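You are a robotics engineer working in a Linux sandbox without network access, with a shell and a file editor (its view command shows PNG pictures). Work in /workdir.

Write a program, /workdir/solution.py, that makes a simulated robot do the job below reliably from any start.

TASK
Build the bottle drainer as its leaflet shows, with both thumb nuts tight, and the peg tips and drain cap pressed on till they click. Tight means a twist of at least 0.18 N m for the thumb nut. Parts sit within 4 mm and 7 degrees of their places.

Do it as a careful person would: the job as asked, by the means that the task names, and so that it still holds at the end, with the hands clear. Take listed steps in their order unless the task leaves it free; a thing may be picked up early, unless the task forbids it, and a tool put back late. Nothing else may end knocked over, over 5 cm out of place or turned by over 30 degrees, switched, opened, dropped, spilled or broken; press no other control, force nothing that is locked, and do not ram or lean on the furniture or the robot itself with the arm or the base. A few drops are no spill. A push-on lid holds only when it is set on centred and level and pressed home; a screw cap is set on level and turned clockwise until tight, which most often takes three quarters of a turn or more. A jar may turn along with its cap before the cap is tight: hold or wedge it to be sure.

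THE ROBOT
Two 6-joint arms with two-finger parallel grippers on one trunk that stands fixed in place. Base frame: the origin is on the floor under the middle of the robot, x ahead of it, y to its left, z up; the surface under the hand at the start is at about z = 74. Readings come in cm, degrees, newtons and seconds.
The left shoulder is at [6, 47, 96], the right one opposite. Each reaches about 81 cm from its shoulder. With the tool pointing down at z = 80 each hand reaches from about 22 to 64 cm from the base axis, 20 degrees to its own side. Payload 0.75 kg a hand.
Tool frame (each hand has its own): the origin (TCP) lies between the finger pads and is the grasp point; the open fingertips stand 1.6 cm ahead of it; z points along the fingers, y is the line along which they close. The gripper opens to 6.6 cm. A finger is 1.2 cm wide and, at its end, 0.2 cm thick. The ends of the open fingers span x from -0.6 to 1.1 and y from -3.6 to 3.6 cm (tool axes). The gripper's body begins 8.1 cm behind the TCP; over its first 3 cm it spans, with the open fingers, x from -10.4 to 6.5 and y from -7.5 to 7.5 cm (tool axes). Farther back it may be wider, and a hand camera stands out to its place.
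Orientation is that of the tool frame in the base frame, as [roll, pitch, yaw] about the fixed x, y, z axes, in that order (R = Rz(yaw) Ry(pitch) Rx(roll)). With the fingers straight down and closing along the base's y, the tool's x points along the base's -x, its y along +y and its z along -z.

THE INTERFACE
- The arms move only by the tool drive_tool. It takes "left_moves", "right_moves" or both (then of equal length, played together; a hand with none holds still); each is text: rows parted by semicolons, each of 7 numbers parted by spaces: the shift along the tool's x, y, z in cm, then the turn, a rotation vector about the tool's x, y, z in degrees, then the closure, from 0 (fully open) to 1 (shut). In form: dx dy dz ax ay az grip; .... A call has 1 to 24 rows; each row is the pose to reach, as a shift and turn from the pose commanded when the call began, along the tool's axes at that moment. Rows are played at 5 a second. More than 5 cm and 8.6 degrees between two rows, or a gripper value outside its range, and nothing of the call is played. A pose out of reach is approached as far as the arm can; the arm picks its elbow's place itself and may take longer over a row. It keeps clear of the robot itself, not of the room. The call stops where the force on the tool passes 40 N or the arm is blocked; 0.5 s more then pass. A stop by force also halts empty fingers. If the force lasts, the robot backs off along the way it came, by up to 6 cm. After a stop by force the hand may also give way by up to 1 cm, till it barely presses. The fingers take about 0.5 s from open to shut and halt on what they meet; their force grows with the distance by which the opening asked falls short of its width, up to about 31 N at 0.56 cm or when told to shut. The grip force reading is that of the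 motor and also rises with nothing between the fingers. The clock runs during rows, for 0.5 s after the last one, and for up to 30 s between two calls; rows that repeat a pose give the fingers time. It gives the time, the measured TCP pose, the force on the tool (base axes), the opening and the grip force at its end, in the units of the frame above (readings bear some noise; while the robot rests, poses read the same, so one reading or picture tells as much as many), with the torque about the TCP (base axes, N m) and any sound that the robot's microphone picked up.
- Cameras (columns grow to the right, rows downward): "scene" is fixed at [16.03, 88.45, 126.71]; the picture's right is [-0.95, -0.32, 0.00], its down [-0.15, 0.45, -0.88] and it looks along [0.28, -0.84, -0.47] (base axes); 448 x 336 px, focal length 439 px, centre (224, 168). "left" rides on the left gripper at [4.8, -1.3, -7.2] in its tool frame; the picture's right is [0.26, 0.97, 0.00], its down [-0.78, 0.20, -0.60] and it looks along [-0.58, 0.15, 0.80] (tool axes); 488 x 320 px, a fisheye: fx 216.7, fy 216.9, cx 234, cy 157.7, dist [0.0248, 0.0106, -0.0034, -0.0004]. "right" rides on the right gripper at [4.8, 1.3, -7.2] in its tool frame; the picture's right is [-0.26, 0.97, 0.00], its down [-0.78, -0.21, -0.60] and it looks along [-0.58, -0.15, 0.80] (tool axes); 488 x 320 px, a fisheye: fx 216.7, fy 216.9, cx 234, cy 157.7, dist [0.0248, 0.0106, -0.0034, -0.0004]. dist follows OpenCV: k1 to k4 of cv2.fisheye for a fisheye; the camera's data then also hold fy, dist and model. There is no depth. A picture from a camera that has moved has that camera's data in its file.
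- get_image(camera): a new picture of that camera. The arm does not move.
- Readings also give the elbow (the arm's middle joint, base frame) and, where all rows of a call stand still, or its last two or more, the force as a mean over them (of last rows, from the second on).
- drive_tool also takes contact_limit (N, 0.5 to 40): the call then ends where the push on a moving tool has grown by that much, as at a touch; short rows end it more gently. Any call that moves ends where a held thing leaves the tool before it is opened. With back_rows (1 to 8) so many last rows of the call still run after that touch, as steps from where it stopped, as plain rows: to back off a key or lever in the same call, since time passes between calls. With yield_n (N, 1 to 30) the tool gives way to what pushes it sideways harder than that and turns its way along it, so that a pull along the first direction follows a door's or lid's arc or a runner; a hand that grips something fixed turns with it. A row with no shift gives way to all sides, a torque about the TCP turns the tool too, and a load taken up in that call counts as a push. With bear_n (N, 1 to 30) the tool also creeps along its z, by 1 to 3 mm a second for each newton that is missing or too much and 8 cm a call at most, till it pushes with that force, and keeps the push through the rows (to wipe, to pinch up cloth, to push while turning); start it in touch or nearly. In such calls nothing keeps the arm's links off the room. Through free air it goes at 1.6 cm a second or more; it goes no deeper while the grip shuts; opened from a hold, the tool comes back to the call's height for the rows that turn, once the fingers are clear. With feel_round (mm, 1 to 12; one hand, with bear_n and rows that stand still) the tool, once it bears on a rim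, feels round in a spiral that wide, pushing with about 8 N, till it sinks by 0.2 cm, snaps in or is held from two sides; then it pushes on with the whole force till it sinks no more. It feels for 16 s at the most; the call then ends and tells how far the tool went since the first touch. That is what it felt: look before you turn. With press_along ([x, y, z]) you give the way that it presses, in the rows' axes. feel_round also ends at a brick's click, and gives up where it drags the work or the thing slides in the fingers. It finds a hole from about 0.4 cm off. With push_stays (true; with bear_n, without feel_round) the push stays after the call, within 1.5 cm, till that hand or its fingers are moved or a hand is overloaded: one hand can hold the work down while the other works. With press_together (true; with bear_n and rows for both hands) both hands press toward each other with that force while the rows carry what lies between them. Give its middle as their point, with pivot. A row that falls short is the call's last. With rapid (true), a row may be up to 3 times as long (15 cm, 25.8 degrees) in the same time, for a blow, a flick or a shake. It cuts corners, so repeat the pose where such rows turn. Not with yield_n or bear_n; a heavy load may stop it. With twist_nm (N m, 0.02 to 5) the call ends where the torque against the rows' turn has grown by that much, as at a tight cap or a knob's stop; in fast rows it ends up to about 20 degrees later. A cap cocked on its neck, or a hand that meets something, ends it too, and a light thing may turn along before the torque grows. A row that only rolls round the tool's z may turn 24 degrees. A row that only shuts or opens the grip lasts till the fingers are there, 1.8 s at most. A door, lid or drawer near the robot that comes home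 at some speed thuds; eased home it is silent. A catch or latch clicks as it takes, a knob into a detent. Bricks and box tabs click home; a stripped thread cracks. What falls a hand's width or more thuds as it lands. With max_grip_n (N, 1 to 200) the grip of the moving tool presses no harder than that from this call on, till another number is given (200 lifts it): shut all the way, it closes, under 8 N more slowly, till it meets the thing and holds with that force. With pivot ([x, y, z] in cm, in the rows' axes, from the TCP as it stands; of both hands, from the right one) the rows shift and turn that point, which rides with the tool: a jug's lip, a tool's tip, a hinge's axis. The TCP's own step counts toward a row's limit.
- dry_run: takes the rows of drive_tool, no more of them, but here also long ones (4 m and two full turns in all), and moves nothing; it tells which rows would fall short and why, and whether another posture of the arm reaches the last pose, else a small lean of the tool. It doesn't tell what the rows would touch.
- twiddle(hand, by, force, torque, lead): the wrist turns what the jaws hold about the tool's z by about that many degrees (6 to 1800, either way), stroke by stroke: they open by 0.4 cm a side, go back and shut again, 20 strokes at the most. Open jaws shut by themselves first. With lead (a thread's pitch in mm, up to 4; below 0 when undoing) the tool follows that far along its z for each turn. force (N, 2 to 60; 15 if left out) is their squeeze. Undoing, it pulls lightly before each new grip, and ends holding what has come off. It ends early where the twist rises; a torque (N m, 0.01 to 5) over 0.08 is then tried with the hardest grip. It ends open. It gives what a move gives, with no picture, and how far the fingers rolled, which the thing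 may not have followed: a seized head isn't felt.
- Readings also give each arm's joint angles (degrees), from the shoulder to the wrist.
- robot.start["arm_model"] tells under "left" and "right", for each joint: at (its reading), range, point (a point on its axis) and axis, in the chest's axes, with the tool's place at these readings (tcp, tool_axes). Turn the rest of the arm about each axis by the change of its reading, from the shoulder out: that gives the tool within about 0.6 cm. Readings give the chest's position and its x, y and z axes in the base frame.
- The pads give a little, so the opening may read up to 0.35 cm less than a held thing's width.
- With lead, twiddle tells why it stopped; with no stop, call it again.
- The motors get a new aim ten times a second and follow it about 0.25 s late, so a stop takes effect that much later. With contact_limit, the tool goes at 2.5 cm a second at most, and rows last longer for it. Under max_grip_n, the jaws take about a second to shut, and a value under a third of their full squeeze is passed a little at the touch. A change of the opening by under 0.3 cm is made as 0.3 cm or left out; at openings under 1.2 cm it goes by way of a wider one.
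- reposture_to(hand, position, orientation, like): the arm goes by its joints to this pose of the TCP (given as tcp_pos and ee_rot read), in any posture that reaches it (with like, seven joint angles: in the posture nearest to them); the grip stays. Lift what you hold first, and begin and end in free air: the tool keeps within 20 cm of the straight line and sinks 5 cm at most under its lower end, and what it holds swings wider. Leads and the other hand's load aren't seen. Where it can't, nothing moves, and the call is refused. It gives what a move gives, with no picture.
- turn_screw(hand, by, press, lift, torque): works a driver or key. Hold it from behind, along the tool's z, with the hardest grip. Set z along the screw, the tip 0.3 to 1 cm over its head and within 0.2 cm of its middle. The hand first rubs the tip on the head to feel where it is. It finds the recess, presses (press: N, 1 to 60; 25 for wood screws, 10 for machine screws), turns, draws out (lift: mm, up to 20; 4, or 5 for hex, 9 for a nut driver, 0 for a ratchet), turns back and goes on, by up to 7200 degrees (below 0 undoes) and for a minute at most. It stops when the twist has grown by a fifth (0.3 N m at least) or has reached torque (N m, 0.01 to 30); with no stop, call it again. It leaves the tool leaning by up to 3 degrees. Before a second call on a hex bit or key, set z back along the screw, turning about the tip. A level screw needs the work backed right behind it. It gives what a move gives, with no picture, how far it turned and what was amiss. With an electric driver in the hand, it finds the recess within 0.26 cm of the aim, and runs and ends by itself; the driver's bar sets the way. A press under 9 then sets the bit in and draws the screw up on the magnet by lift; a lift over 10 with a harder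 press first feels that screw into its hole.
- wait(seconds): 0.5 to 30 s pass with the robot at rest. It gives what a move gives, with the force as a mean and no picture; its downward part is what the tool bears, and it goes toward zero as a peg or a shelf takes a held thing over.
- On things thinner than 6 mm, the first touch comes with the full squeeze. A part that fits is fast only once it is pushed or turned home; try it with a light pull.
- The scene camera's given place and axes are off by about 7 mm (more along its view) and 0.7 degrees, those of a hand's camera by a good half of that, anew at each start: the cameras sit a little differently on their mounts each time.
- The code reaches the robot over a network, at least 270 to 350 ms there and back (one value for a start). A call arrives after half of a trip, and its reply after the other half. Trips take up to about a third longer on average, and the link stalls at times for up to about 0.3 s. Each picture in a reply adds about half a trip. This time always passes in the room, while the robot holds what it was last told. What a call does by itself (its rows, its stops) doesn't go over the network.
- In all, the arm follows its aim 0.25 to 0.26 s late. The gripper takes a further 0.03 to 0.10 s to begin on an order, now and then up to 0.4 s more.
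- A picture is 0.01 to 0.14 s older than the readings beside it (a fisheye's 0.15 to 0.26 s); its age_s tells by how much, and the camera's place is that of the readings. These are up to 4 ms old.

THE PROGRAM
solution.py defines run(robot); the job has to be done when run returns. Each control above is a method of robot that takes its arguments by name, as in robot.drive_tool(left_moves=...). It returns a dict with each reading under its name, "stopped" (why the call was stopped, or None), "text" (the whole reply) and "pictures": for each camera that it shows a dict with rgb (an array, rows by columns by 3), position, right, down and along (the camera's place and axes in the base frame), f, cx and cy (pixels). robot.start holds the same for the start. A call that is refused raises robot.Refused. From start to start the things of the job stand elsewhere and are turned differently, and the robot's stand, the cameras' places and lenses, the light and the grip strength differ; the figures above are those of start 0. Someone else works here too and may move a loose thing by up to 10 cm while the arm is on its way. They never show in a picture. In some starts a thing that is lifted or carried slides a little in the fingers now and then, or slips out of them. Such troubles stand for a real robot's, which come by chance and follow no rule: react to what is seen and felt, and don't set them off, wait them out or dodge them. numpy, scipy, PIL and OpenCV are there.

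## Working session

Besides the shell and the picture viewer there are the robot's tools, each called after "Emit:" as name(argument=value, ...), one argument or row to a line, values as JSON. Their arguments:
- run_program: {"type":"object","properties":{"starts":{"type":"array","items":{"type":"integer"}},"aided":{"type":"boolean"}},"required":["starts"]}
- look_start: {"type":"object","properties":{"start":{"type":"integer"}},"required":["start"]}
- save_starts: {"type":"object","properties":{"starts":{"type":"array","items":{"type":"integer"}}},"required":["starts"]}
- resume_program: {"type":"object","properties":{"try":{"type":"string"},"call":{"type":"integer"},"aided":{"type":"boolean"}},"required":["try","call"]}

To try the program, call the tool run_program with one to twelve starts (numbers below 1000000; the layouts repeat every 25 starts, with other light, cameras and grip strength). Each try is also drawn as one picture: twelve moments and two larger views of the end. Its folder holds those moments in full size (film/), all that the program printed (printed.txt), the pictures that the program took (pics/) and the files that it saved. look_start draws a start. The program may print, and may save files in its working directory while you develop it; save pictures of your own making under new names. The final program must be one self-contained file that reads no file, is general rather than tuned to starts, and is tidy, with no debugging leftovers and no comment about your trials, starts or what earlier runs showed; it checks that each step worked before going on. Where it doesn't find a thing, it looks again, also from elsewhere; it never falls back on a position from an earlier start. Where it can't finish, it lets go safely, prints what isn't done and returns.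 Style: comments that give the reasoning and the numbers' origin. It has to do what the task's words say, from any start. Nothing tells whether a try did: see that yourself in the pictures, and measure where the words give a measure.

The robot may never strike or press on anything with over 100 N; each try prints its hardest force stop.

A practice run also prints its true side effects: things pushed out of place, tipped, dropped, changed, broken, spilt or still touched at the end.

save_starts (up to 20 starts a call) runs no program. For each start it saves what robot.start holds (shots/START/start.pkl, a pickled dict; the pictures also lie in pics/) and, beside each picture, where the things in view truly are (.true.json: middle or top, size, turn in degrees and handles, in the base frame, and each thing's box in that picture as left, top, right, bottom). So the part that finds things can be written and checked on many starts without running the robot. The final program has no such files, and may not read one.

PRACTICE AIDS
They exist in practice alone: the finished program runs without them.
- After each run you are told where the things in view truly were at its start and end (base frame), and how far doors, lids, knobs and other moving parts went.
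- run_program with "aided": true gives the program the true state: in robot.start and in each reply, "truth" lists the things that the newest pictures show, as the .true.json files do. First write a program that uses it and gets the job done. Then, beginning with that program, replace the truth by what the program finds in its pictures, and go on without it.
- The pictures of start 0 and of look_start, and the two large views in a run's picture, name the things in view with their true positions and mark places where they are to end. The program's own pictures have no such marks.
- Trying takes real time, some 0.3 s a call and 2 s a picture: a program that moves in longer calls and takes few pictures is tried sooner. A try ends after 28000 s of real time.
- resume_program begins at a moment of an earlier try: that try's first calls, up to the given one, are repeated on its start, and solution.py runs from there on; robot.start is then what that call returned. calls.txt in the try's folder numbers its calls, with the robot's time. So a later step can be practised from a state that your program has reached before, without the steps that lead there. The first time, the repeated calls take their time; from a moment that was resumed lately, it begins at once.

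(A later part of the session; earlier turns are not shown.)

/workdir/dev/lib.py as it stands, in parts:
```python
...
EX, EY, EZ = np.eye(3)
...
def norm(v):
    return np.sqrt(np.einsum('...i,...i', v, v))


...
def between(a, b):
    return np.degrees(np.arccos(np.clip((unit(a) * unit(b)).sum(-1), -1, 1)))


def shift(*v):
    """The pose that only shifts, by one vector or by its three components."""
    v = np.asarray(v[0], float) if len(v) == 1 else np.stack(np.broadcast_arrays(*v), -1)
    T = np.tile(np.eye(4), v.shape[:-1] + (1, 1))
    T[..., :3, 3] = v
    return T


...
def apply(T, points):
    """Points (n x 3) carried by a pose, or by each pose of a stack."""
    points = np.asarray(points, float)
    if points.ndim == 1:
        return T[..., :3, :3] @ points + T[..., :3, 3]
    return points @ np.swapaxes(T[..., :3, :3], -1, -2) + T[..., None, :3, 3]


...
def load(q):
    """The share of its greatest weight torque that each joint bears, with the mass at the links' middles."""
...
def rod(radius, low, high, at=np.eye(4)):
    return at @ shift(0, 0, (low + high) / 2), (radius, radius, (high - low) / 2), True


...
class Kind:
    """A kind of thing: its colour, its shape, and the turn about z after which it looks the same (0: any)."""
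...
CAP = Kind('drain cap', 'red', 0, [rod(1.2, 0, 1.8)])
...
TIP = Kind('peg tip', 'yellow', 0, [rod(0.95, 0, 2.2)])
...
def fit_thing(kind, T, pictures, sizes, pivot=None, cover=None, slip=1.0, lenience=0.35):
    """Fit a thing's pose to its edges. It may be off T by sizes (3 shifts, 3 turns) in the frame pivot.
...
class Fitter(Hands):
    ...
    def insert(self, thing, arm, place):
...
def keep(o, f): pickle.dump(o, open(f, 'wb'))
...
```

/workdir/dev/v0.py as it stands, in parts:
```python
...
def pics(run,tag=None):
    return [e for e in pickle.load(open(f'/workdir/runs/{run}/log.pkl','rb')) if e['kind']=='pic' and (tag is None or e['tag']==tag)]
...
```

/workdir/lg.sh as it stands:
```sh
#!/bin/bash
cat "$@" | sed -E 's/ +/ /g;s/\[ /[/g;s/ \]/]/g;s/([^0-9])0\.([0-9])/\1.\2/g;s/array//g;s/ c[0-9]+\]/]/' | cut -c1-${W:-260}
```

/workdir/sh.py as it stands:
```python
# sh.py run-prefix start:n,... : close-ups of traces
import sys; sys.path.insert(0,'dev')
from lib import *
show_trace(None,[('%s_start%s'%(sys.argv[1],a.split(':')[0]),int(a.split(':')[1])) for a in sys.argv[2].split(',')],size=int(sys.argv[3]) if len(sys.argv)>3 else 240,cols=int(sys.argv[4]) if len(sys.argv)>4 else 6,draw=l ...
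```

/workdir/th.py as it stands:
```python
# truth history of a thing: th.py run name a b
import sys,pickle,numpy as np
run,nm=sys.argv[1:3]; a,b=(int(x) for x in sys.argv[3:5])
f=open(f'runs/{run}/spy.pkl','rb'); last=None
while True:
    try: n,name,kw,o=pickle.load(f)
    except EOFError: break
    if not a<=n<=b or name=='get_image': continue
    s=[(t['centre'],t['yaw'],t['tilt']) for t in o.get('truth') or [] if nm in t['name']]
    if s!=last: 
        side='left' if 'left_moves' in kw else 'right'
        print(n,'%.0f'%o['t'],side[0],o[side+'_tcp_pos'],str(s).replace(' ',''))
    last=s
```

```bash
cd /workdir; cat > /tmp/a.py <<'E'
import sys,glob,re; sys.path.insert(0,'dev')
from lib import *
for r in sorted(glob.glob('runs/015_*')):
    L=[(int(l[1:].split()[0]),l) for l in open(r+'/out.txt') if 'sight peg tip' in l]
    if not L: continue
    f=open(r+'/spy.pkl','rb'); R={}
    while True:
        try: n,name,kw,o=pickle.load(f)
        except EOFError: break
        R[n]=(name,kw,o)
    for n,l in L:
        k=int(re.search(r'#(\d+)',l).group(1)); tag,kind,pics,T=pickle.load(open(r+'/tr/%d.pkl'%k,'rb'))
        side=pics[0].arm.side; out=[]
        for m in range(n-8,n+5):
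            if m not in R: continue
            o=R[m][2]; c=[t for t in o.get('truth') or [] if 'tip' in t['name'] and side+'_tcp_pos' in o and norm(np.array(t['centre'])-o[side+'_tcp_pos'])<3]
            out.append(str(c[0]['tilt']) if c else '.')
        print(r[-2:],n,k,'fit tilt %.0f'%between(T[:3,2],EZ),' '.join(out))
E
python /tmp/a.py; python th.py 015_start55 'tip' 1059 1096 | cut -c1-220
```

```text
47 982 101 fit tilt 10 . . . . . . . . . . . . .
47 1010 103 fit tilt 5 . . . . . . . . . . . . .
47 1045 105 fit tilt 6 . . . . . . . . . . . . .
47 1064 107 fit tilt 12 . 0 3 3 2 2 . 2 . 2 2 10 10
47 1091 109 fit tilt 1 . 0 3 3 3 3 . 3 . 3 3 3 2
47 1113 111 fit tilt 2 2 2 2 5 1 1 . 1 . 2 2 2 2
47 1133 113 fit tilt 2 . . . . . . . . . . . . .
48 1039 101 fit tilt 3 . . . . . . . . . . . . .
48 1061 103 fit tilt 9 . . . . . . . . . . . . .
48 1084 105 fit tilt 3 0 0 0 0 1 0 . 0 . 3 3 4 3
48 1103 107 fit tilt 0 . 0 2 2 2 3 . 3 . 2 2 3 2
50 898 85 fit tilt 3 0 1 1 2 1 1 . 1 . 3 4 3 4
50 919 87 fit tilt 10 . . . . . . . . . . . . .
50 942 89 fit tilt 10 2 2 2 7 2 2 . 2 . 10 10 10 10
50 964 91 fit tilt 4 . . . . . . . . . . . . .
51 1006 98 fit tilt 10 . 0 0 0 0 0 . 0 . 0 0 25 25
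51 1034 100 fit tilt 5 0 2 2 2 1 . 1 1 . 5 5 6 5
51 1055 102 fit tilt 1 0 1 1 13 1 1 . 1 . 1 1 1 1
51 1076 104 fit tilt 1 . . . . . . . . . . . . .
51 1096 106 fit tilt 13 . . . . . . . . . . . . .
52 1115 113 fit tilt 1 . . . . . . . . . . . . .
52 1135 115 fit tilt 1 0 2 2 10 2 2 . 2 . 2 2 3 2
52 1157 117 fit tilt 2 . . . . . . . . . . . . .
52 1176 119 fit tilt 2 0 3 3 3 3 3 . 3 . 3 3 3 3
54 1062 101 fit tilt 0 . . . . . . . . . . . . .
54 1083 103 fit tilt 0 0 1 2 2 1 1 . 1 . 1 1 1 1
54 1105 105 fit tilt 4 . . . . . . . . . . . . .
54 1124 107 fit tilt 1 . 0 2 2 3 2 . 2 . 2 2 2 1
55 1051 103 fit tilt 0 . . . . . . . . . . . . .
55 1073 105 fit tilt 10 2 2 2 2 1 . 1 1 . 2 2 15 15
55 1102 107 fit tilt 12 0 1 1 1 2 . 1 1 . 11 11 11 11
55 1171 110 fit tilt 14 . 0 1 1 1 1 . 1 . 1 1 15 15
55 1206 112 fit tilt 3 . . . . . . . . . . . . .
55 1209 113 fit tilt 3 . . . . . . . . . . . . .
55 1212 114 fit tilt 3 . . . . . . . . . . . . .
55 1258 116 fit tilt 12 . . . . . . . . . .
56 995 89 fit tilt 1 . . . . . . . . . . . . .
56 1017 91 fit tilt 3 1 1 1 7 1 1 . 1 . 3 3 3 4
56 1038 93 fit tilt 2 0 2 2 15 2 2 . 2 . 3 3 3 4
56 1057 95 fit tilt 0 . . . . . . . . . . . . .
1059 2502 r [46.87, -1.96, 93.75] [([31.3,25.9,75.1],139.0,0),([38.5,23.7,75.1],-48.0,0)]
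1065 2517 l [31.22, 26.14, 76.35] [([31.4,26.0,75.2],139.0,2),([38.5,23.7,75.1],-48.0,0)]
1066 2520 l [31.21, 26.13, 82.92] [([31.4,26.0,81.8],139.0,2),([38.5,23.7,75.1],-48.0,0)]
1067 2525 r [33.67, -50.03, 105.98] [([31.5,25.8,82.0],139.0,2),([38.5,23.7,75.1],-48.0,0)]
1068 2530 l [48.19, 4.0, 94.99] [([48.2,3.5,93.8],21.0,2),([38.5,23.7,75.1],-48.0,0)]
1069 2534 l [48.17, 4.06, 91.17] [([48.2,3.6,90.0],21.0,1),([38.5,23.7,75.1],-48.0,0)]
1071 2538 r [42.48, -29.79, 102.06] [([48.2,3.6,89.8],21.0,1),([38.5,23.7,75.1],-48.0,0)]
1072 2541 r [45.11, -5.95, 94.05] [([48.2,3.6,89.7],21.0,1),([38.5,23.7,75.1],-48.0,0)]
1074 2545 l [48.17, 4.13, 94.17] [([48.2,3.6,93.0],21.0,2),([38.5,23.7,75.1],-48.0,0)]
1076 2551 l [32.76, 49.56, 106.24] [([32.6,49.8,105.2],64.0,15),([38.5,23.7,75.1],-48.0,0)]
1077 2552 r [45.17, -5.81, 94.1] [([32.5,49.9,105.2],64.0,15),([38.5,23.7,75.1],-48.0,0)]
1078 2555 r [42.07, -31.15, 102.42] [([32.4,49.8,105.2],64.0,15),([38.5,23.7,75.1],-48.0,0)]
1079 2559 r [33.48, -50.01, 106.28] [([32.4,49.9,105.2],64.0,15),([38.5,23.7,75.1],-48.0,0)]
1080 2564 r [40.49, -0.67, 98.36] [([32.3,49.9,105.2],64.0,15),([38.5,23.7,75.1],-48.0,0)]
1086 2579 r [33.52, -49.81, 106.2] [([32.2,49.8,105.2],64.0,15),([38.5,23.7,75.1],-48.0,0)]
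1087 2585 l [33.74, 9.54, 78.27] [([33.7,9.2,77.0],64.0,10),([38.5,23.7,75.1],-48.0,0)]
1088 2587 l [33.69, 9.63, 76.68] [([33.7,9.3,75.4],64.0,10),([38.5,23.7,75.1],-48.0,0)]
1089 2589 l [33.69, 9.67, 76.65] [([33.5,9.3,75.1],63.0,0),([38.5,23.7,75.1],-48.0,0)]
1095 2600 l [33.42, 9.76, 76.33] [([33.5,9.3,75.2],63.0,1),([38.5,23.7,75.1],-48.0,0)]
1096 2603 l [33.44, 9.96, 82.67] [([33.6,9.4,81.6],63.0,1),([38.5,23.7,75.1],-48.0,0)]
```

```bash
cd /workdir; cat src/d_shapes.py; cat > ttr.py <<'E'
# collect sights with truth
import sys,glob,re; sys.path.insert(0,'dev')
from lib import *
out=[]
for r in sorted(sum([glob.glob('runs/%s_*'%a) for a in sys.argv[1:]],[])):
    try: L=[(int(l[1:].split()[0]),l) for l in open(r+'/out.txt') if re.search(r'#\d+ sight ',l)]
    except OSError: continue
    f=open(r+'/spy.pkl','rb'); R={}
    while True:
        try: n,name,kw,o=pickle.load(f)
        except Exception: break
        R[n]=(name,kw,o)
    for n,l in L:
        k=int(re.search(r'#(\d+)',l).group(1))
        try: tag,kind,pics,T=pickle.load(open(r+'/tr/%d.pkl'%k,'rb'))
        except Exception as e: continue
        mid=apply(T,kind.height/2*EZ); o=R[n-1][2]
        c=[t for t in o.get('truth') or [] if kind.name in t['name'] and norm(np.array(t['centre'])-mid)<3]
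        if c: out.append((r,k,kind.name,between(T[:3,2],EZ),c[0]['tilt']))
keep(out,'v/sights.pkl')
D={}
for r,k,n,a,b in out: D.setdefault(n,[]).append((a,b,r[5:8]+':'+r[-2:]+':%d'%k))
for n,v in D.items(): print(n,len(v),['%.0f/%d %s'%x for x in v if max(x[:2])>5.5])
E
python ttr.py 014 015
```

```text
# ---------------------------------------------------------------- shapes

def block(half_x, half_y, low, high, at=np.eye(4)):
    return at @ shift(0, 0, (low + high) / 2), (half_x, half_y, (high - low) / 2), False


def rod(radius, low, high, at=np.eye(4)):
    return at @ shift(0, 0, (low + high) / 2), (radius, radius, (high - low) / 2), True


class Solid:
    """A union of blocks and rods, each given by its pose, its half sizes and whether it is round."""

    def __init__(self, pieces):
        self.pieces = list(pieces)
        self.frames, self.halves, self.round = map(np.array, zip(*self.pieces))
        self.back = inv(self.frames)

    def at(self, T):
        """The pieces, moved to a pose."""
        return [(T @ frame, half, is_round) for frame, half, is_round in self.pieces]

    def balls(self, least):
        """Balls (x, y, z, radius) that fill the pieces, none with a radius under least."""
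        balls = []
        for frame, half in zip(self.frames, self.halves):
            radius = max(half.min(), least)
            spans = [np.linspace(-h, h, int(h / radius * 1.3 + 1.7)) if h > 0.25 * radius else [0] for h in half - radius]
            balls += [(*centre, radius) for centre in apply(frame, np.stack(grid(*spans), -1))]
        return np.array(balls)

    def distance(self, points, far=4.0, radii=0.0):
        """Distance of points or balls from the surface, below zero inside; anything beyond far is given as far."""
        shape, points = points.shape[:-1], points.reshape(-1, 3)
        nearest, radii = np.full(len(points), far), np.broadcast_to(radii, shape).ravel()
        x, y, low = points[:, 0].copy(), points[:, 1].copy(), points[:, 2] - radii
        for frame, back, half, is_round in zip(self.frames, self.back, self.halves, self.round):
            mid, reach = frame[:3, 3], abs(frame[:3, :3]) @ half + far
            near = np.flatnonzero(low < mid[2] + reach[2])
            near = near[np.maximum(abs(x[near] - mid[0]) - reach[0], abs(y[near] - mid[1]) - reach[1]) < radii[near]]
            if len(near):
                local = abs(apply(back, points[near]))
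                out = np.c_[norm(local[:, :2]), local[:, 2]] - half[1:] if is_round else local - half
                gap = norm(np.maximum(out, 0)) + np.minimum(out.max(1), 0) - radii[near]
                nearest[near] = np.minimum(nearest[near], gap)
        return nearest.reshape(shape)

    def hides(self, points, eye, margin=0.0):
        """Whether the solid, swollen by a margin, lies between each point and the eye."""
        start = apply(self.back, points)
        ray = apply(self.back, np.atleast_2d(eye)) - start + 1e-9
        half = self.halves[:, None] + margin
        middle, span = -start / ray, abs(half / ray)
        s, r = start[self.round, :, :2], ray[self.round, :, :2]
        closest = -(s * r).sum(-1) / (r * r).sum(-1)
        depth = half[self.round, :, 0] ** 2 - ((s + closest[..., None] * r) ** 2).sum(-1)
        middle[self.round, :, :2] = closest[..., None]
        span[self.round, :, :2] = (np.sign(depth) * np.sqrt(abs(depth)) / norm(r))[..., None]
        return (np.maximum((middle - span).max(-1), 0) < np.minimum((middle + span).min(-1), 1)).any(0)

    def edges(self, eye, step):
        """Visible edge points, step apart (place, direction, way out), and which of them lie on the outline."""
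        found = []
        for frame, back, half, is_round in zip(self.frames, self.back, self.halves, self.round):
            view = apply(back, eye)
            lines = []
            if is_round:
                ring = turn('z', np.linspace(0, 360, max(int(6.3 * half[0] / step), 8), endpoint=False))
                out, along = ring[:, :3, 0], ring[:, :3, 1]
                lines += [(half[0] * out + end * half[2] * EZ, along, out + end * EZ) for end in (-1, 1)]
                if norm(view[:2]) > half[0]:
                    graze = np.degrees(np.arccos(half[0] / norm(view[:2])))
                    for out in turn('z', heading(view) + np.array([-graze, graze]))[:, :3, 0]:
                        lines.append((half[0] * out + steps(half[2], step)[:, None] * EZ, EZ, out))
            else:
                for k, along in enumerate(np.eye(3)):
                    for a, b in zip(*grid((-1, 1), (-1, 1))):
                        out = np.roll([0, a, b], k)
                        lines.append((half * out + steps(half[k], step)[:, None] * along, along, out))
            edges = np.concatenate([np.stack(np.broadcast_arrays(*line), 1) for line in lines]) @ frame[:3, :3].T
            edges[:, 0] += frame[:3, 3]
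            found.append(edges)
        edges = np.concatenate(found)
        edges = edges[~self.hides(edges[:, 0] + 0.01 * edges[:, 2], eye)]
        sight = unit(edges[:, 0] - eye)
        beside = unit(np.cross(sight, edges[:, 1]))
        edges[:, 2] = beside * np.sign((beside * edges[:, 2]).sum(1))[:, None]
        beside = edges[:, 0] + 0.03 * edges[:, 2]
        return edges, ~self.hides(beside + 40 * unit(beside - eye), eye)


def steps(half, step):
    """Evenly spread places between -half and half, about step apart and clear of the ends."""
    count = max(round(2 * half / step), 2)
    return (np.arange(count) * 2 + 1 - count) * half / count


# A finger, in sections from its tip back: z, half its width, and its inner and outer face beyond the opening.
FINGER = np.array([[1.7, 0.7, 0, 0.3], [-2, 1.8, 0.2, 1.9], [-5.5, 3.1, 0.5, 2.8], [-8, 2.1, 0.6, 3.0]])


def free_pixels(picture):
    """1 where the picture shows the room, 0 on the camera's own fingers and outside the lens's circle."""
    free = cv2.circle(np.zeros(picture.rgb.shape[:2], np.uint8), picture.centre.astype(int), 245, 1, -1)
    for side in (-1, 1):
        corners = [(x, side * (picture.width / 2 + y), z) for z, half, *faces in FINGER
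                   for x in (-half, half) for y in faces]
        outline = cv2.convexHull(np.int32(picture.project(apply(inv(picture.arm.eye()), corners))))
        cv2.fillConvexPoly(free, outline, 0)
    return cv2.erode(free, np.ones((7, 7)), borderValue=0).astype(np.float32)
square post 90 ['12/1 015:55:16']
cross bar 35 []
cutlery box 46 ['6/6 015:54:70']
divider 16 ['8/8 014:35:72', '6/5 014:46:86']
saucer hoop 67 []
bottle peg 102 []
peg tip 19 ['12/2 015:47:107', '10/2 015:50:89', '10/0 015:51:98', '10/1 015:55:105', '12/1 015:55:107', '14/1 015:55:110']
```

```bash
cd /workdir; python sh.py 015 47:2,52:6,55:8,48:105,55:16,50:89 240 6 x; grep -n "#16 \|#17 \|#15 " runs/015_start55/out.txt; grep -n -A12 "#16 " runs/015_start55/out.txt | cut -c1-200
```

```text
43:[228 597s c60] #15 sight square post base [79, 69] 2 share 0.79 unsure 0.095 off [-0.28  0.2  -0.49  0.39 -1.77 -0.4 ]
46:[235 609s c61] #16 sight square post base [70] 1 share 0.85 unsure 0.539 off [ 0.1  -0.18  0.03 -0.46 11.48  0.27]
48:[238 616s c61] #17 sight square post base [70, 76] 2 share 0.72 unsure 0.098 off [ 0.06 -0.05 -0.06  0.   -0.38 -0.93]
46:[235 609s c61] #16 sight square post base [70] 1 share 0.85 unsure 0.539 off [ 0.1  -0.18  0.03 -0.46 11.48  0.27]
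47-[238 616s c61] held [0.72 0.62 0.59 0.56 0.4  0.75]
48-[238 616s c61] #17 sight square post base [70, 76] 2 share 0.72 unsure 0.098 off [ 0.06 -0.05 -0.06  0.   -0.38 -0.93]
49-[241 624s c61] in [0.11 0.03 2.4 ] entry 3.40 [ 0.03 -0.19  0.95] [0.04 0.01 0.25]
50-[243 628s c61] press 7 [ 0.08  0.04 -0.15]
51-[248 633s c62] #18 done square post base [-100, 75] share 0.61 [ 0.05 -0.19 -0.  ] true (array([-0.08, -0.17, -0.  ]), 0)
52-[248 633s c62] ===== square post R30 1.40
53-[251 642s c62] #19 take square post base [-100] share 0.63 off [-0.02  0.01 -0.   -0.04 -0.3  -0.55]
54-[254 648s c62] gripped 1.11 [ 0.12 -0.18  0.01]
55-[258 657s c62] held [0.7  0.77 0.71 0.73 0.73 0.76]
56-[260 660s c63] #20 sight square post base [67] 1 share 0.81 unsure 0.354 off [-0.08 -0.05 -0.11  0.03  1.33  0.29]
57-[262 663s c63] #21 sight square post base [67, 72] 2 share 0.80 unsure 0.345 off [-0.09 -0.07 -0.11  0.    1.2   0.36]
58-[264 667s c64] #22 sight square post base [67, 72, 69] 3 share 0.80 unsure 0.271 off [-0.12 -0.07 -0.09 -0.03  1.21  0.6 ]
```

View /workdir/v/a.png

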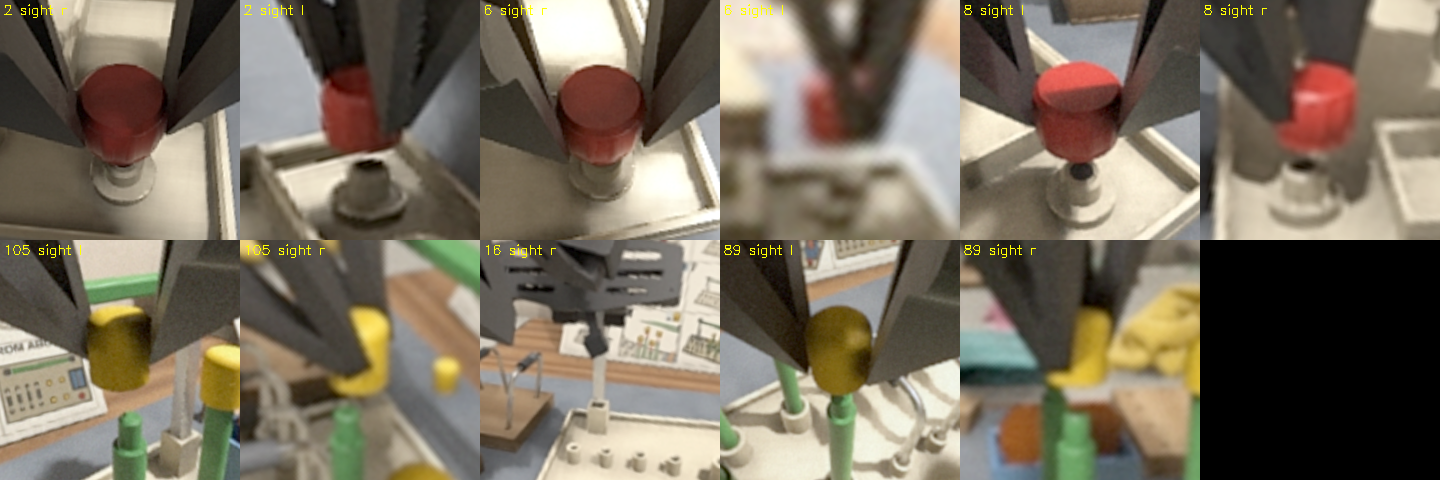

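```bash
cd /workdir; cat > /tmp/a.py <<'E'
import sys,glob,re; sys.path.insert(0,'dev')
from lib import *
for kind,R,H,opts in ((TIP,.95,2.2,[(2.19,.94,0),(2.0,.75,0),(1.9,.75,0),(1.9,.6,0),(1.8,.7,0),(1.8,.55,0),(2.0,.6,0),(1.9,.68,.1)]),(CAP,1.2,1.8,[(1.79,1.19,0),(1.7,1.1,0),(1.6,1.1,0),(1.65,1.0,0),(1.5,1.1,0),(1.5,1.0,0),(1.6,1.08,.1),(1.6,1.08,.2)])):
    S=[]
    for r in sorted(glob.glob('runs/015_*')):
        for l in open(r+'/out.txt'):
            if m:=re.search(r'#(\d+) (sight|take) '+kind.name,l): S.append(pickle.load(open(r+'/tr/%s.pkl'%m.group(1),'rb')))
    S=S[::2] if kind is TIP else S
    S=S+[]
    for h,r2,b in opts:
        K=Kind('x',kind.colour,0,[rod(R,b,h),rod(r2,h,H)]+([rod(r2+.05,0,b)] if b else [])); res={'take':[],'sight':[]}
        for tag,_,pics,T in S:
            T=shift(apply(T,H/2*EZ)-H/2*EZ)
            T2,sh,_=fit_thing(K,T,pics,(.2,.2,.03 if tag=='take' else .2,.5,.5,0),None,None,.3); res[tag].append(sh)
        print(kind.name,h,r2,b,{k:(len(v),round(np.mean(v),3)) for k,v in res.items() if v})
E
python /tmp/a.py
```

```text
peg tip 2.19 0.94 0 {'take': (23, np.float64(0.508)), 'sight': (24, np.float64(0.585))}
peg tip 2.0 0.75 0 {'take': (23, np.float64(0.707)), 'sight': (24, np.float64(0.647))}
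peg tip 1.9 0.75 0 {'take': (23, np.float64(0.791)), 'sight': (24, np.float64(0.638))}
peg tip 1.9 0.6 0 {'take': (23, np.float64(0.801)), 'sight': (24, np.float64(0.616))}
peg tip 1.8 0.7 0 {'take': (23, np.float64(0.828)), 'sight': (24, np.float64(0.619))}
peg tip 1.8 0.55 0 {'take': (23, np.float64(0.816)), 'sight': (24, np.float64(0.557))}
peg tip 2.0 0.6 0 {'take': (23, np.float64(0.709)), 'sight': (24, np.float64(0.655))}
peg tip 1.9 0.68 0.1 {'take': (23, np.float64(0.8)), 'sight': (24, np.float64(0.576))}
drain cap 1.79 1.19 0 {'take': (13, np.float64(0.681)), 'sight': (16, np.float64(0.526))}
drain cap 1.7 1.1 0 {'take': (13, np.float64(0.671)), 'sight': (16, np.float64(0.544))}
drain cap 1.6 1.1 0 {'take': (13, np.float64(0.716)), 'sight': (16, np.float64(0.516))}
drain cap 1.65 1.0 0 {'take': (13, np.float64(0.692)), 'sight': (16, np.float64(0.533))}
drain cap 1.5 1.1 0 {'take': (13, np.float64(0.686)), 'sight': (16, np.float64(0.509))}
drain cap 1.5 1.0 0 {'take': (13, np.float64(0.68)), 'sight': (16, np.float64(0.533))}
drain cap 1.6 1.08 0.1 {'take': (13, np.float64(0.734)), 'sight': (16, np.float64(0.536))}
drain cap 1.6 1.08 0.2 {'take': (13, np.float64(0.72)), 'sight': (16, np.float64(0.509))}
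```

```bash
cd /workdir; grep -B22 -m1 "TROUBLE.*square post" runs/015_start53/out.txt | ./lg.sh; grep -h -A3 "\] in " runs/015_*/out.txt | grep -A2 "entry 3.40\|entry 2.00\|entry 2.50" | grep "in \|press" | awk '/ in /{printf "\n"} {printf "%s ", $0}' | sed -E 's/\[[0-9]+ [0-9]+s c[0-9]+\]//g' | ./lg.sh | sort -k6,6 | cut -c1-150
```

```text
[129 310s] #5 take drain cap base [-100] share .64 off [-.16 .05 .01 0. -0. -0.]
[132 316s] gripped 2.26 [.21 .15 -.15]
[139 333s] held [.46 .52 .32]
[139 333s] #6 sight drain cap base [55, 61] 2 share .52 unsure .064 off [-.08 0. -.19 -.13 -11.36 -.05]
[142 342s] in [.01 -.06 .27] entry 1.25 [-.02 .1 .58] [-.12 -.03 -.01]
[143 343s] press 8 [-.04 -.03 .01]
[144 345s] ! ['heard: snap']
[144 345s] press 12 [-.09 -.04 -.12]
[147 350s] ===== square post R45+L55 6.00
[150 370s] #7 take square post base [59] share .67 off [-.03 -.06 -0. -.5 -.5 -1.36]
[153 375s] gripped 1.09 [.18 -.02 .06]
[158 393s] #8 take square post base [62] share .90 off [-.41 -.06 .02 -.2 1.62 1.77]
[161 399s] gripped 1.09 [.05 .03 -.09]
[167 417s] held [.66 .58 .6 .51 .72 .57]
[169 423s] held [.81 .84 .79 .8 .18 .82]
[169 423s] #9 sight square post base [79] 1 share .81 unsure .174 off [-.27 -.02 -.34 -.2 4.15 -1.49]
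[172 433s] #10 sight square post base [79, 59] 2 share .80 unsure .099 off [-.26 .07 -.43 -.13 4.16 -1.58]
[175 440s] in [.13 -.34 2.7] entry 3.40 [-.11 .26 -.33] [.01 -.02 .47]
[177 445s] press 7 [-.05 .16 2.24]
[181 451s] press 14 [.09 -.15 3.1]
[186 456s] #11 done square post base [-100, 63] share .24 [0. .03 -.77] true None
[191 468s] #12 done square post base [67, -100] share .18 [0. -.09 .2] true None
[191 468s] TROUBLE fit the square post does not sit in its place ['fit', 'insert', 'confirm']

 in [-.08 .08 .76] entry 2.00 [.19 .04 .96] [-.04 -.04 .09] press 7 [.05 .17 .16] press 14 [.06 .23 .52] 
 in [.01 .03 .8] entry 2.00 [-0. -.03 .19] [.03 -.06 .59] press 7 [.13 -.12 .1] 
 in [.05 .06 1.18] entry 2.00 [-.05 -.01 .21] [-.01 -.01 .19] press 7 [-.02 -.07 -.28] 
 in [.07 -.34 1.83] entry 2.00 [.06 -.02 .27] [-.06 .02 .01] 
 in [.07 .06 1.44] entry 2.00 [.06 .04 .7] [-.01 -.05 -.12] 
 in [.08 .1 .88] entry 2.00 [-.17 -.02 -.23] [.01 -0. .35] press 7 [-.07 -.1 -.5] 
 in [.09 -.06 .98] entry 2.00 [-.03 -.14 .3] [-.06 .02 .28] press 7 [-.08 .04 -.25] 
 in [.09 -.14 1.3] entry 2.00 [-.08 -.03 -.46] [-.02 -.01 .68] press 7 [.06 .04 -.05] 
 in [.12 -.08 1.02] entry 2.00 [.01 -.04 .3] [-.09 .04 .21] press 7 [-.14 -.04 -.32] 
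 in [.15 -.32 2.03] entry 2.00 [-.05 .03 .01] [.05 .02 .42] 
 in [.22 .04 1.16] entry 2.00 [-.12 -.11 .14] [-.02 .04 .5] press 7 [.08 -.14 .03] 
 in [.23 -.37 2.05] entry 2.00 [-.02 .07 .35] [.03 .08 .13] 
 in [-.01 .03 1.32] entry 2.50 [-.05 -.04 .39] [.05 .16 .45] press 7 [.12 -0. .23] press 14 [-.01 -.05 .28] 
 in [-.02 -.01 1.23] entry 2.50 [.1 .01 .8] [.15 .08 .11] press 7 [-.28 .03 -.07] 
 in [-.02 -.02 1.34] entry 2.50 [0. -.01 .37] [-.06 .08 .19] press 7 [-.03 -.01 .31] press 14 [.03 -.03 .51] 
 in [-.02 .02 1.34] entry 2.50 [-.09 -.02 .54] [.02 .05 .21] press 7 [-.26 -.05 -.58] 
 in [-.02 .04 1.39] entry 2.50 [-.07 -.05 .06] [-.05 .09 .5] press 7 [.11 -.01 .24] press 14 [-.07 -.02 .47] 
 in [-.02 .11 1.27] entry 2.50 [.12 -.05 .62] [.18 -0. .25] press 7 [.14 .02 .05] 
 in [-.02 .11 1.76] entry 2.50 [.02 .17 1.11] [-.04 .01 -.12] press 7 [-.3 .15 -.71] 
 in [-.02 .18 1.79] entry 2.50 [.14 .01 .35] [.02 -.04 -.02] press 7 [-.77 -.07 -1.54] 
 in [-.03 -0. 1.43] entry 2.50 [-.06 -.03 .29] [-.02 .12 .34] press 7 [.16 -.04 .31] press 14 [-.05 .04 .45] 
 in [-.05 .04 1.13] entry 2.50 [.14 -.02 .57] [.05 .03 .28] press 7 [.02 .01 .22] press 14 [-.11 0. .26] 
 in [-.06 -.09 1.4] entry 2.50 [.03 .01 .51] [-.03 -.08 -.1] press 7 [-.15 -.05 -.17] 
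 in [-.08 .05 1.23] entry 2.50 [-.07 -.07 .46] [.11 .15 .37] press 7 [.03 .01 .01] 
 in [-.1 -.03 1.12] entry 2.50 [.19 .03 .66] [.05 .03 .25] press 7 [-.05 .07 -.17] 
 in [-0. .02 1.16] entry 2.50 [-.1 -.03 .5] [.15 .27 .54] press 7 [-.01 .06 .07] 
 in [.01 -.01 1.51] entry 2.50 [.04 -.08 .24] [.16 .05 .3] press 7 [.05 .06 .15] 
 in [.01 .09 1.23] entry 2.50 [-.04 .04 .59] [-.02 .06 .31] press 7 [-.04 .04 -.06] 
 in [.01 .11 1.58] entry 2.50 [.05 .05 .5] [.08 .08 .04] press 7 [-.05 .07 -.12] 
 in [.02 -.04 1.17] entry 2.50 [-.09 .03 .45] [.1 .19 .5] press 7 [-.1 -.08 -.11] 
 in [.02 .01 1.03] entry 2.50 [-0. -.01 .53] [-.01 -.02 .26] press 7 [-.11 -.01 -.04] 
 in [.02 .03 1.25] entry 2.50 [-.05 .06 .55] [.09 .06 .3] press 7 [-.02 -.02 0.] 
 in [.02 .09 1.67] entry 2.50 [.03 -.05 -.17] [.1 -.17 .35] press 7 [-.12 -.01 -.09] 
 in [.02 .13 1.24] entry 2.50 [-.08 -.04 .54] [0. .03 .24] press 7 [-.03 .11 -.02] 
 in [.03 .1 1.21] entry 2.50 [-.24 .08 .39] [.01 -.03 .37] press 7 [-.06 .05 .37] press 14 [-.22 .03 .7] 
 in [.04 -.03 1.05] entry 2.50 [.14 .25 1.33] [.03 .09 .65] press 7 [-.07 .03 .15] 
 in [.05 .02 1.2] entry 2.50 [-.08 -.06 .06] [-.06 .14 .41] press 7 [-.21 .03 .04] 
 in [.06 .15 2.05] entry 2.50 [-.11 .12 .55] [-.07 -.04 -.11] 
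 in [.07 -.01 1.3] entry 2.50 [-.14 .04 .3] [.14 .04 .48] press 7 [-.12 -.08 .11] 
 in [.07 -.14 .9] entry 2.50 [.08 .15 .59] [-0. .13 .58] press 7 [-.19 -.04 -.27] 
 in [.07 .03 1.67] entry 2.50 [-.09 .14 .27] [-.1 -.03 -.11] press 7 [.01 -0. -.22] 
 in [.08 .13 1.51] entry 2.50 [-.12 -.05 .05] [.01 .16 .49] press 7 [.14 .04 .14] 
 in [.1 -.04 1.18] entry 2.50 [-.27 -.14 -.35] [.15 .1 .97] press 7 [-1.11 .16 -2.07] 
 in [.11 .25 1.7] entry 2.50 [-.06 -.08 .34] [-.06 -.05 .03] press 7 [.04 .03 .16] press 14 [-.2 .04 .24] 
 in [.26 .62 2.61] entry 2.50 [-.08 -.02 .65] [-.01 .03 .26] 
 in [.31 .25 2.24] entry 2.50 [.07 -0. .73] [.03 -.02 .13] 
 in [.52 .65 2.8] entry 2.50 [-.1 -.04 .37] [.14 .21 .44] 
 in [0. .07 1.22] entry 2.50 [.11 -.08 .56] [.02 -.02 -.05] press 7 [-.13 .02 .24] press 14 [-.55 -.01 0.] 
 in [-.02 .02 2.19] entry 3.40 [.03 .06 .49] [.1 -.06 .47] press 7 [-.07 .08 -.27] 
 in [-.03 -.01 2.06] entry 3.40 [.03 .05 .58] [-.06 -.02 .27] press 7 [.06 -.03 -.12] 
 in [-.04 .01 2.48] entry 3.40 [-.15 -.02 .04] [-.03 -.02 .35] press 7 [.05 -.07 -.28] 
 in [-.07 .15 2.22] entry 3.40 [.14 -.03 .73] [-.04 .12 .37] press 7 [-.16 -.11 -.26] 
 in [-.12 0. 1.96] entry 3.40 [.05 -.09 .16] [.06 -.02 .17] press 7 [.1 .01 .13] 
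 in [-0. -.06 2.27] entry 3.40 [.11 .05 .45] [-.03 -.17 .3] press 7 [-.11 .06 -.23] 
 in [-0. -.19 2.94] entry 3.40 [.09 .06 .39] [-.03 0. .32] 
 in [.01 -.12 2.55] entry 3.40 [-.03 -.08 .6] [-.02 .08 .35] press 7 [-.02 -.01 .1] 
 in [.01 .12 2.44] entry 3.40 [-.03 .06 .76] [-.03 .06 -.09] press 7 [-.07 -.14 -.12] 
 in [.01 .21 2.63] entry 3.40 [-.05 .12 .68] [.01 -.03 .24] press 7 [-.01 .04 -.26] 
 in [.02 -0. 2.15] entry 3.40 [-.06 -.15 .68] [-.02 0. .14] press 7 [-.04 .03 -.32] 
 in [.05 -.06 2.93] entry 3.40 [.01 .03 .5] [-.02 -.05 .16] 
 in [.06 -.06 2.21] entry 3.40 [-.01 -.1 .29] [.05 -.09 .39] press 7 [-.2 -.29 -.96] 
 in [.07 .18 2.91] entry 3.40 [-.05 -.14 -.07] [-.09 -.08 .05] 
 in [.08 .03 2.08] entry 3.40 [.07 .04 .71] [-.11 .03 .25] press 7 [-.14 .17 -.35] 
 in [.09 .12 2.57] entry 3.40 [-.02 -.02 .46] [-.01 .05 .44] press 7 [-.06 .03 -.06] 
 in [.11 .03 2.4] entry 3.40 [.03 -.19 .95] [.04 .01 .25] press 7 [.08 .04 -.15] 
 in [.12 .06 2.84] entry 3.40 [-.1 .12 .16] [.11 -.11 .46] 
 in [.13 -.34 2.7] entry 3.40 [-.11 .26 -.33] [.01 -.02 .47] press 7 [-.05 .16 2.24] press 14 [.09 -.15 3.1] 
 in [.13 .06 2.42] entry 3.40 [-.14 .11 .3] [.1 -.12 .35] press 7 [-.05 .16 -.27] 
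 in [.16 .13 2.17] entry 3.40 [.17 0. 1.12] [-.08 -.07 .13] press 7 [.2 .07 -.04] 
 in [.18 .16 2.83] entry 3.40 [-.24 -.19 -.09] [.06 .02 .49] 
 in [.21 .7 3.22] entry 3.40 [-.2 .13 1.09] [.22 .12 .72] 
 in [0. .02 2.26] entry 3.40 [.11 .12 .75] [-.01 .01 .25] press 7 [.06 -.06 -.09] 
```

```bash
cd /workdir; cat > ttr.py <<'E'
# collect sights with truth
import sys,glob,re; sys.path.insert(0,'dev')
from lib import *
out=[]
for r in sorted(sum([glob.glob('runs/%s_*'%a) for a in sys.argv[1:]],[])):
    try: L=[(int(l[1:].split()[0]),l) for l in open(r+'/out.txt') if re.search(r'#\d+ sight ',l)]
    except OSError: continue
    f=open(r+'/spy.pkl','rb'); R={}
    while True:
        try: n,name,kw,o=pickle.load(f)
        except Exception: break
        R[n]=(name,kw,o)
    for n,l in L:
        k=int(re.search(r'#(\d+)',l).group(1))
        try: tag,kind,pics,T=pickle.load(open(r+'/tr/%d.pkl'%k,'rb'))
        except Exception as e: continue
        mid=apply(T,kind.height/2*EZ); o=R[n-1][2]
        c=[t for t in o.get('truth') or [] if kind.name in t['name'] and norm(np.array(t['centre'])-mid)<4]
        off=np.array(re.search(r'off \[(.*?)\]',l).group(1).split(),float)
        if c: out.append((r,k,kind.name,between(T[:3,2],EZ),c[0]['tilt'],mid[2]-c[0]['centre'][2],off[2]))
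keep(out,'v/sights.pkl')
D={}
for r,k,n,a,b,dz,oz in out: D.setdefault(n,[]).append((dz,oz,r[5:8]+':'+r[-2:]+':%d'%k))
for n,v in D.items(): print(n,len(v),'med %.2f'%np.median([x[0] for x in v]),['err %.1f off %.1f %s'%x for x in v if max(np.abs(x[:2]))>.6])
E
python ttr.py 014 015; grep -h -B6 "press 7 .*-[12]\.[0-9]* *\]\|press 7 .*-0\.9" runs/015_*/out.txt | grep -v "gripped\|take\|====" | ./lg.sh | cut -c1-170
```

```text
square post 90 med -0.02 ['err -0.3 off -0.8 014:35:8', 'err 0.9 off -0.0 014:42:9', 'err 0.7 off -0.1 014:42:10', 'err 0.7 off -0.1 014:46:9', 'err -1.0 off -0.2 015:47:15', 'err -0.6 off 0.2 015:48:12', 'err -0.7 off 0.2 015:53:18', 'err -1.0 off -0.2 015:54:18', 'err -0.7 off -0.1 015:55:17', 'err -0.8 off -0.1 015:55:20', 'err -0.7 off -0.1 015:55:21', 'err -0.3 off -1.2 015:56:9', 'err -0.2 off -1.2 015:56:10', 'err -0.2 off -1.2 015:56:11']
cross bar 35 med -0.10 []
cutlery box 46 med 0.11 ['err -0.0 off -0.6 014:46:81', 'err -1.6 off -1.8 015:51:66']
divider 16 med -0.00 ['err -1.2 off 0.0 014:46:86']
saucer hoop 67 med -0.10 ['err 2.7 off -0.2 015:55:85']
bottle peg 102 med 0.10 ['err 0.8 off 0.2 014:35:91', 'err 0.0 off -0.6 014:35:92', 'err 0.7 off -0.0 014:35:93', 'err 0.8 off 0.3 014:36:77', 'err 0.8 off 0.3 014:36:78', 'err -0.5 off -1.6 014:36:79', 'err -1.4 off -2.5 014:36:80', 'err -1.1 off 0.0 014:36:81', 'err -1.1 off -0.1 014:36:82', 'err -1.2 off 0.1 014:36:83', 'err -1.1 off 0.1 014:36:84', 'err -1.1 off -0.3 014:36:85', 'err -1.1 off -0.4 014:36:86', 'err -0.0 off -1.0 014:42:82', 'err -0.1 off -1.0 014:42:83', 'err -2.2 off -2.7 014:44:67', 'err -1.3 off -1.9 014:44:80', 'err -1.2 off -1.6 014:46:108', 'err -1.5 off -1.9 015:47:89', 'err -0.4 off -0.7 015:48:89', 'err 0.7 off 0.3 015:48:92', 'err -2.3 off 0.1 015:50:62', 'err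 -2.3 off -0.0 015:50:63', 'err -2.2 off -0.0 015:50:64', 'err -0.6 off 0.3 015:50:70', 'err -0.6 off -0.0 015:50:73', 'err -0.7 off -0.0 015:50:75', 'err -1.5 off -0.2 015:50:76', 'err 0.7 off 0.2 015:52:106', 'err 0.6 off 0.2 015:54:92', 'err 0.7 off 0.1 015:56:83', 'err 0.8 off 0.2 015:56:86']
peg tip 19 med -0.10 []
[890 2127s] held [.53 .55 .58 .57 .48 .53]
[890 2127s] #89 sight bottle peg base [64, 75] 2 share .58 unsure .086 off [-.06 .03 -1.89 .31 .1 0.]
[893 2134s] in [-.02 .18 1.79] entry 2.50 [.14 .01 .35] [.02 -.04 -.02]
[895 2139s] press 7 [-.77 -.07 -1.54]
--
[767 1587s] held [.57 .58 .61 .65 .62 .51]
[769 1590s] held [.7 .74 .7 .67 .14 .62]
[769 1590s] #62 sight bottle peg base [46] 1 share .70 unsure .349 off [-.34 .08 .06 .07 3.4 .02]
[771 1594s] #63 sight bottle peg base [46, 57] 2 share .62 unsure .290 off [-.45 .09 -0. .02 2.55 .03]
[773 1597s] #64 sight bottle peg base [46, 57, 62] 3 share .65 unsure .252 off [-.49 .04 -.01 -.07 2.61 0.]
[776 1607s] in [.1 -.04 1.18] entry 2.50 [-.27 -.14 -.35] [.15 .1 .97]
[778 1610s] press 7 [-1.11 .16 -2.07]
--
[772 1946s] held [.57 .56 .64 .57 .56]
[772 1946s] #66 sight cutlery box base [50, 73] 2 share .64 unsure .047 off [-.03 .05 -1.76 .38 .26 -.84]
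[775 1955s] in [-.06 0. .1] entry 1.30 [-.14 .22 .08] [-.18 -.07 .66]
[777 1958s] press 7 [-.15 -.32 -1.48]
--
[258 657s] held [.7 .77 .71 .73 .73 .76]
[260 660s] #20 sight square post base [67] 1 share .81 unsure .354 off [-.08 -.05 -.11 .03 1.33 .29]
[262 663s] #21 sight square post base [67, 72] 2 share .80 unsure .345 off [-.09 -.07 -.11 0. 1.2 .36]
[264 667s] #22 sight square post base [67, 72, 69] 3 share .80 unsure .271 off [-.12 -.07 -.09 -.03 1.21 .6]
[267 674s] in [.06 -.06 2.21] entry 3.40 [-.01 -.1 .29] [.05 -.09 .39]
[269 679s] press 7 [-.2 -.29 -.96]
```

```bash
cd /workdir; python sh.py 015 47:89,51:66,52:106,56:83,53:10 300 4
```

```text
(no output)
```

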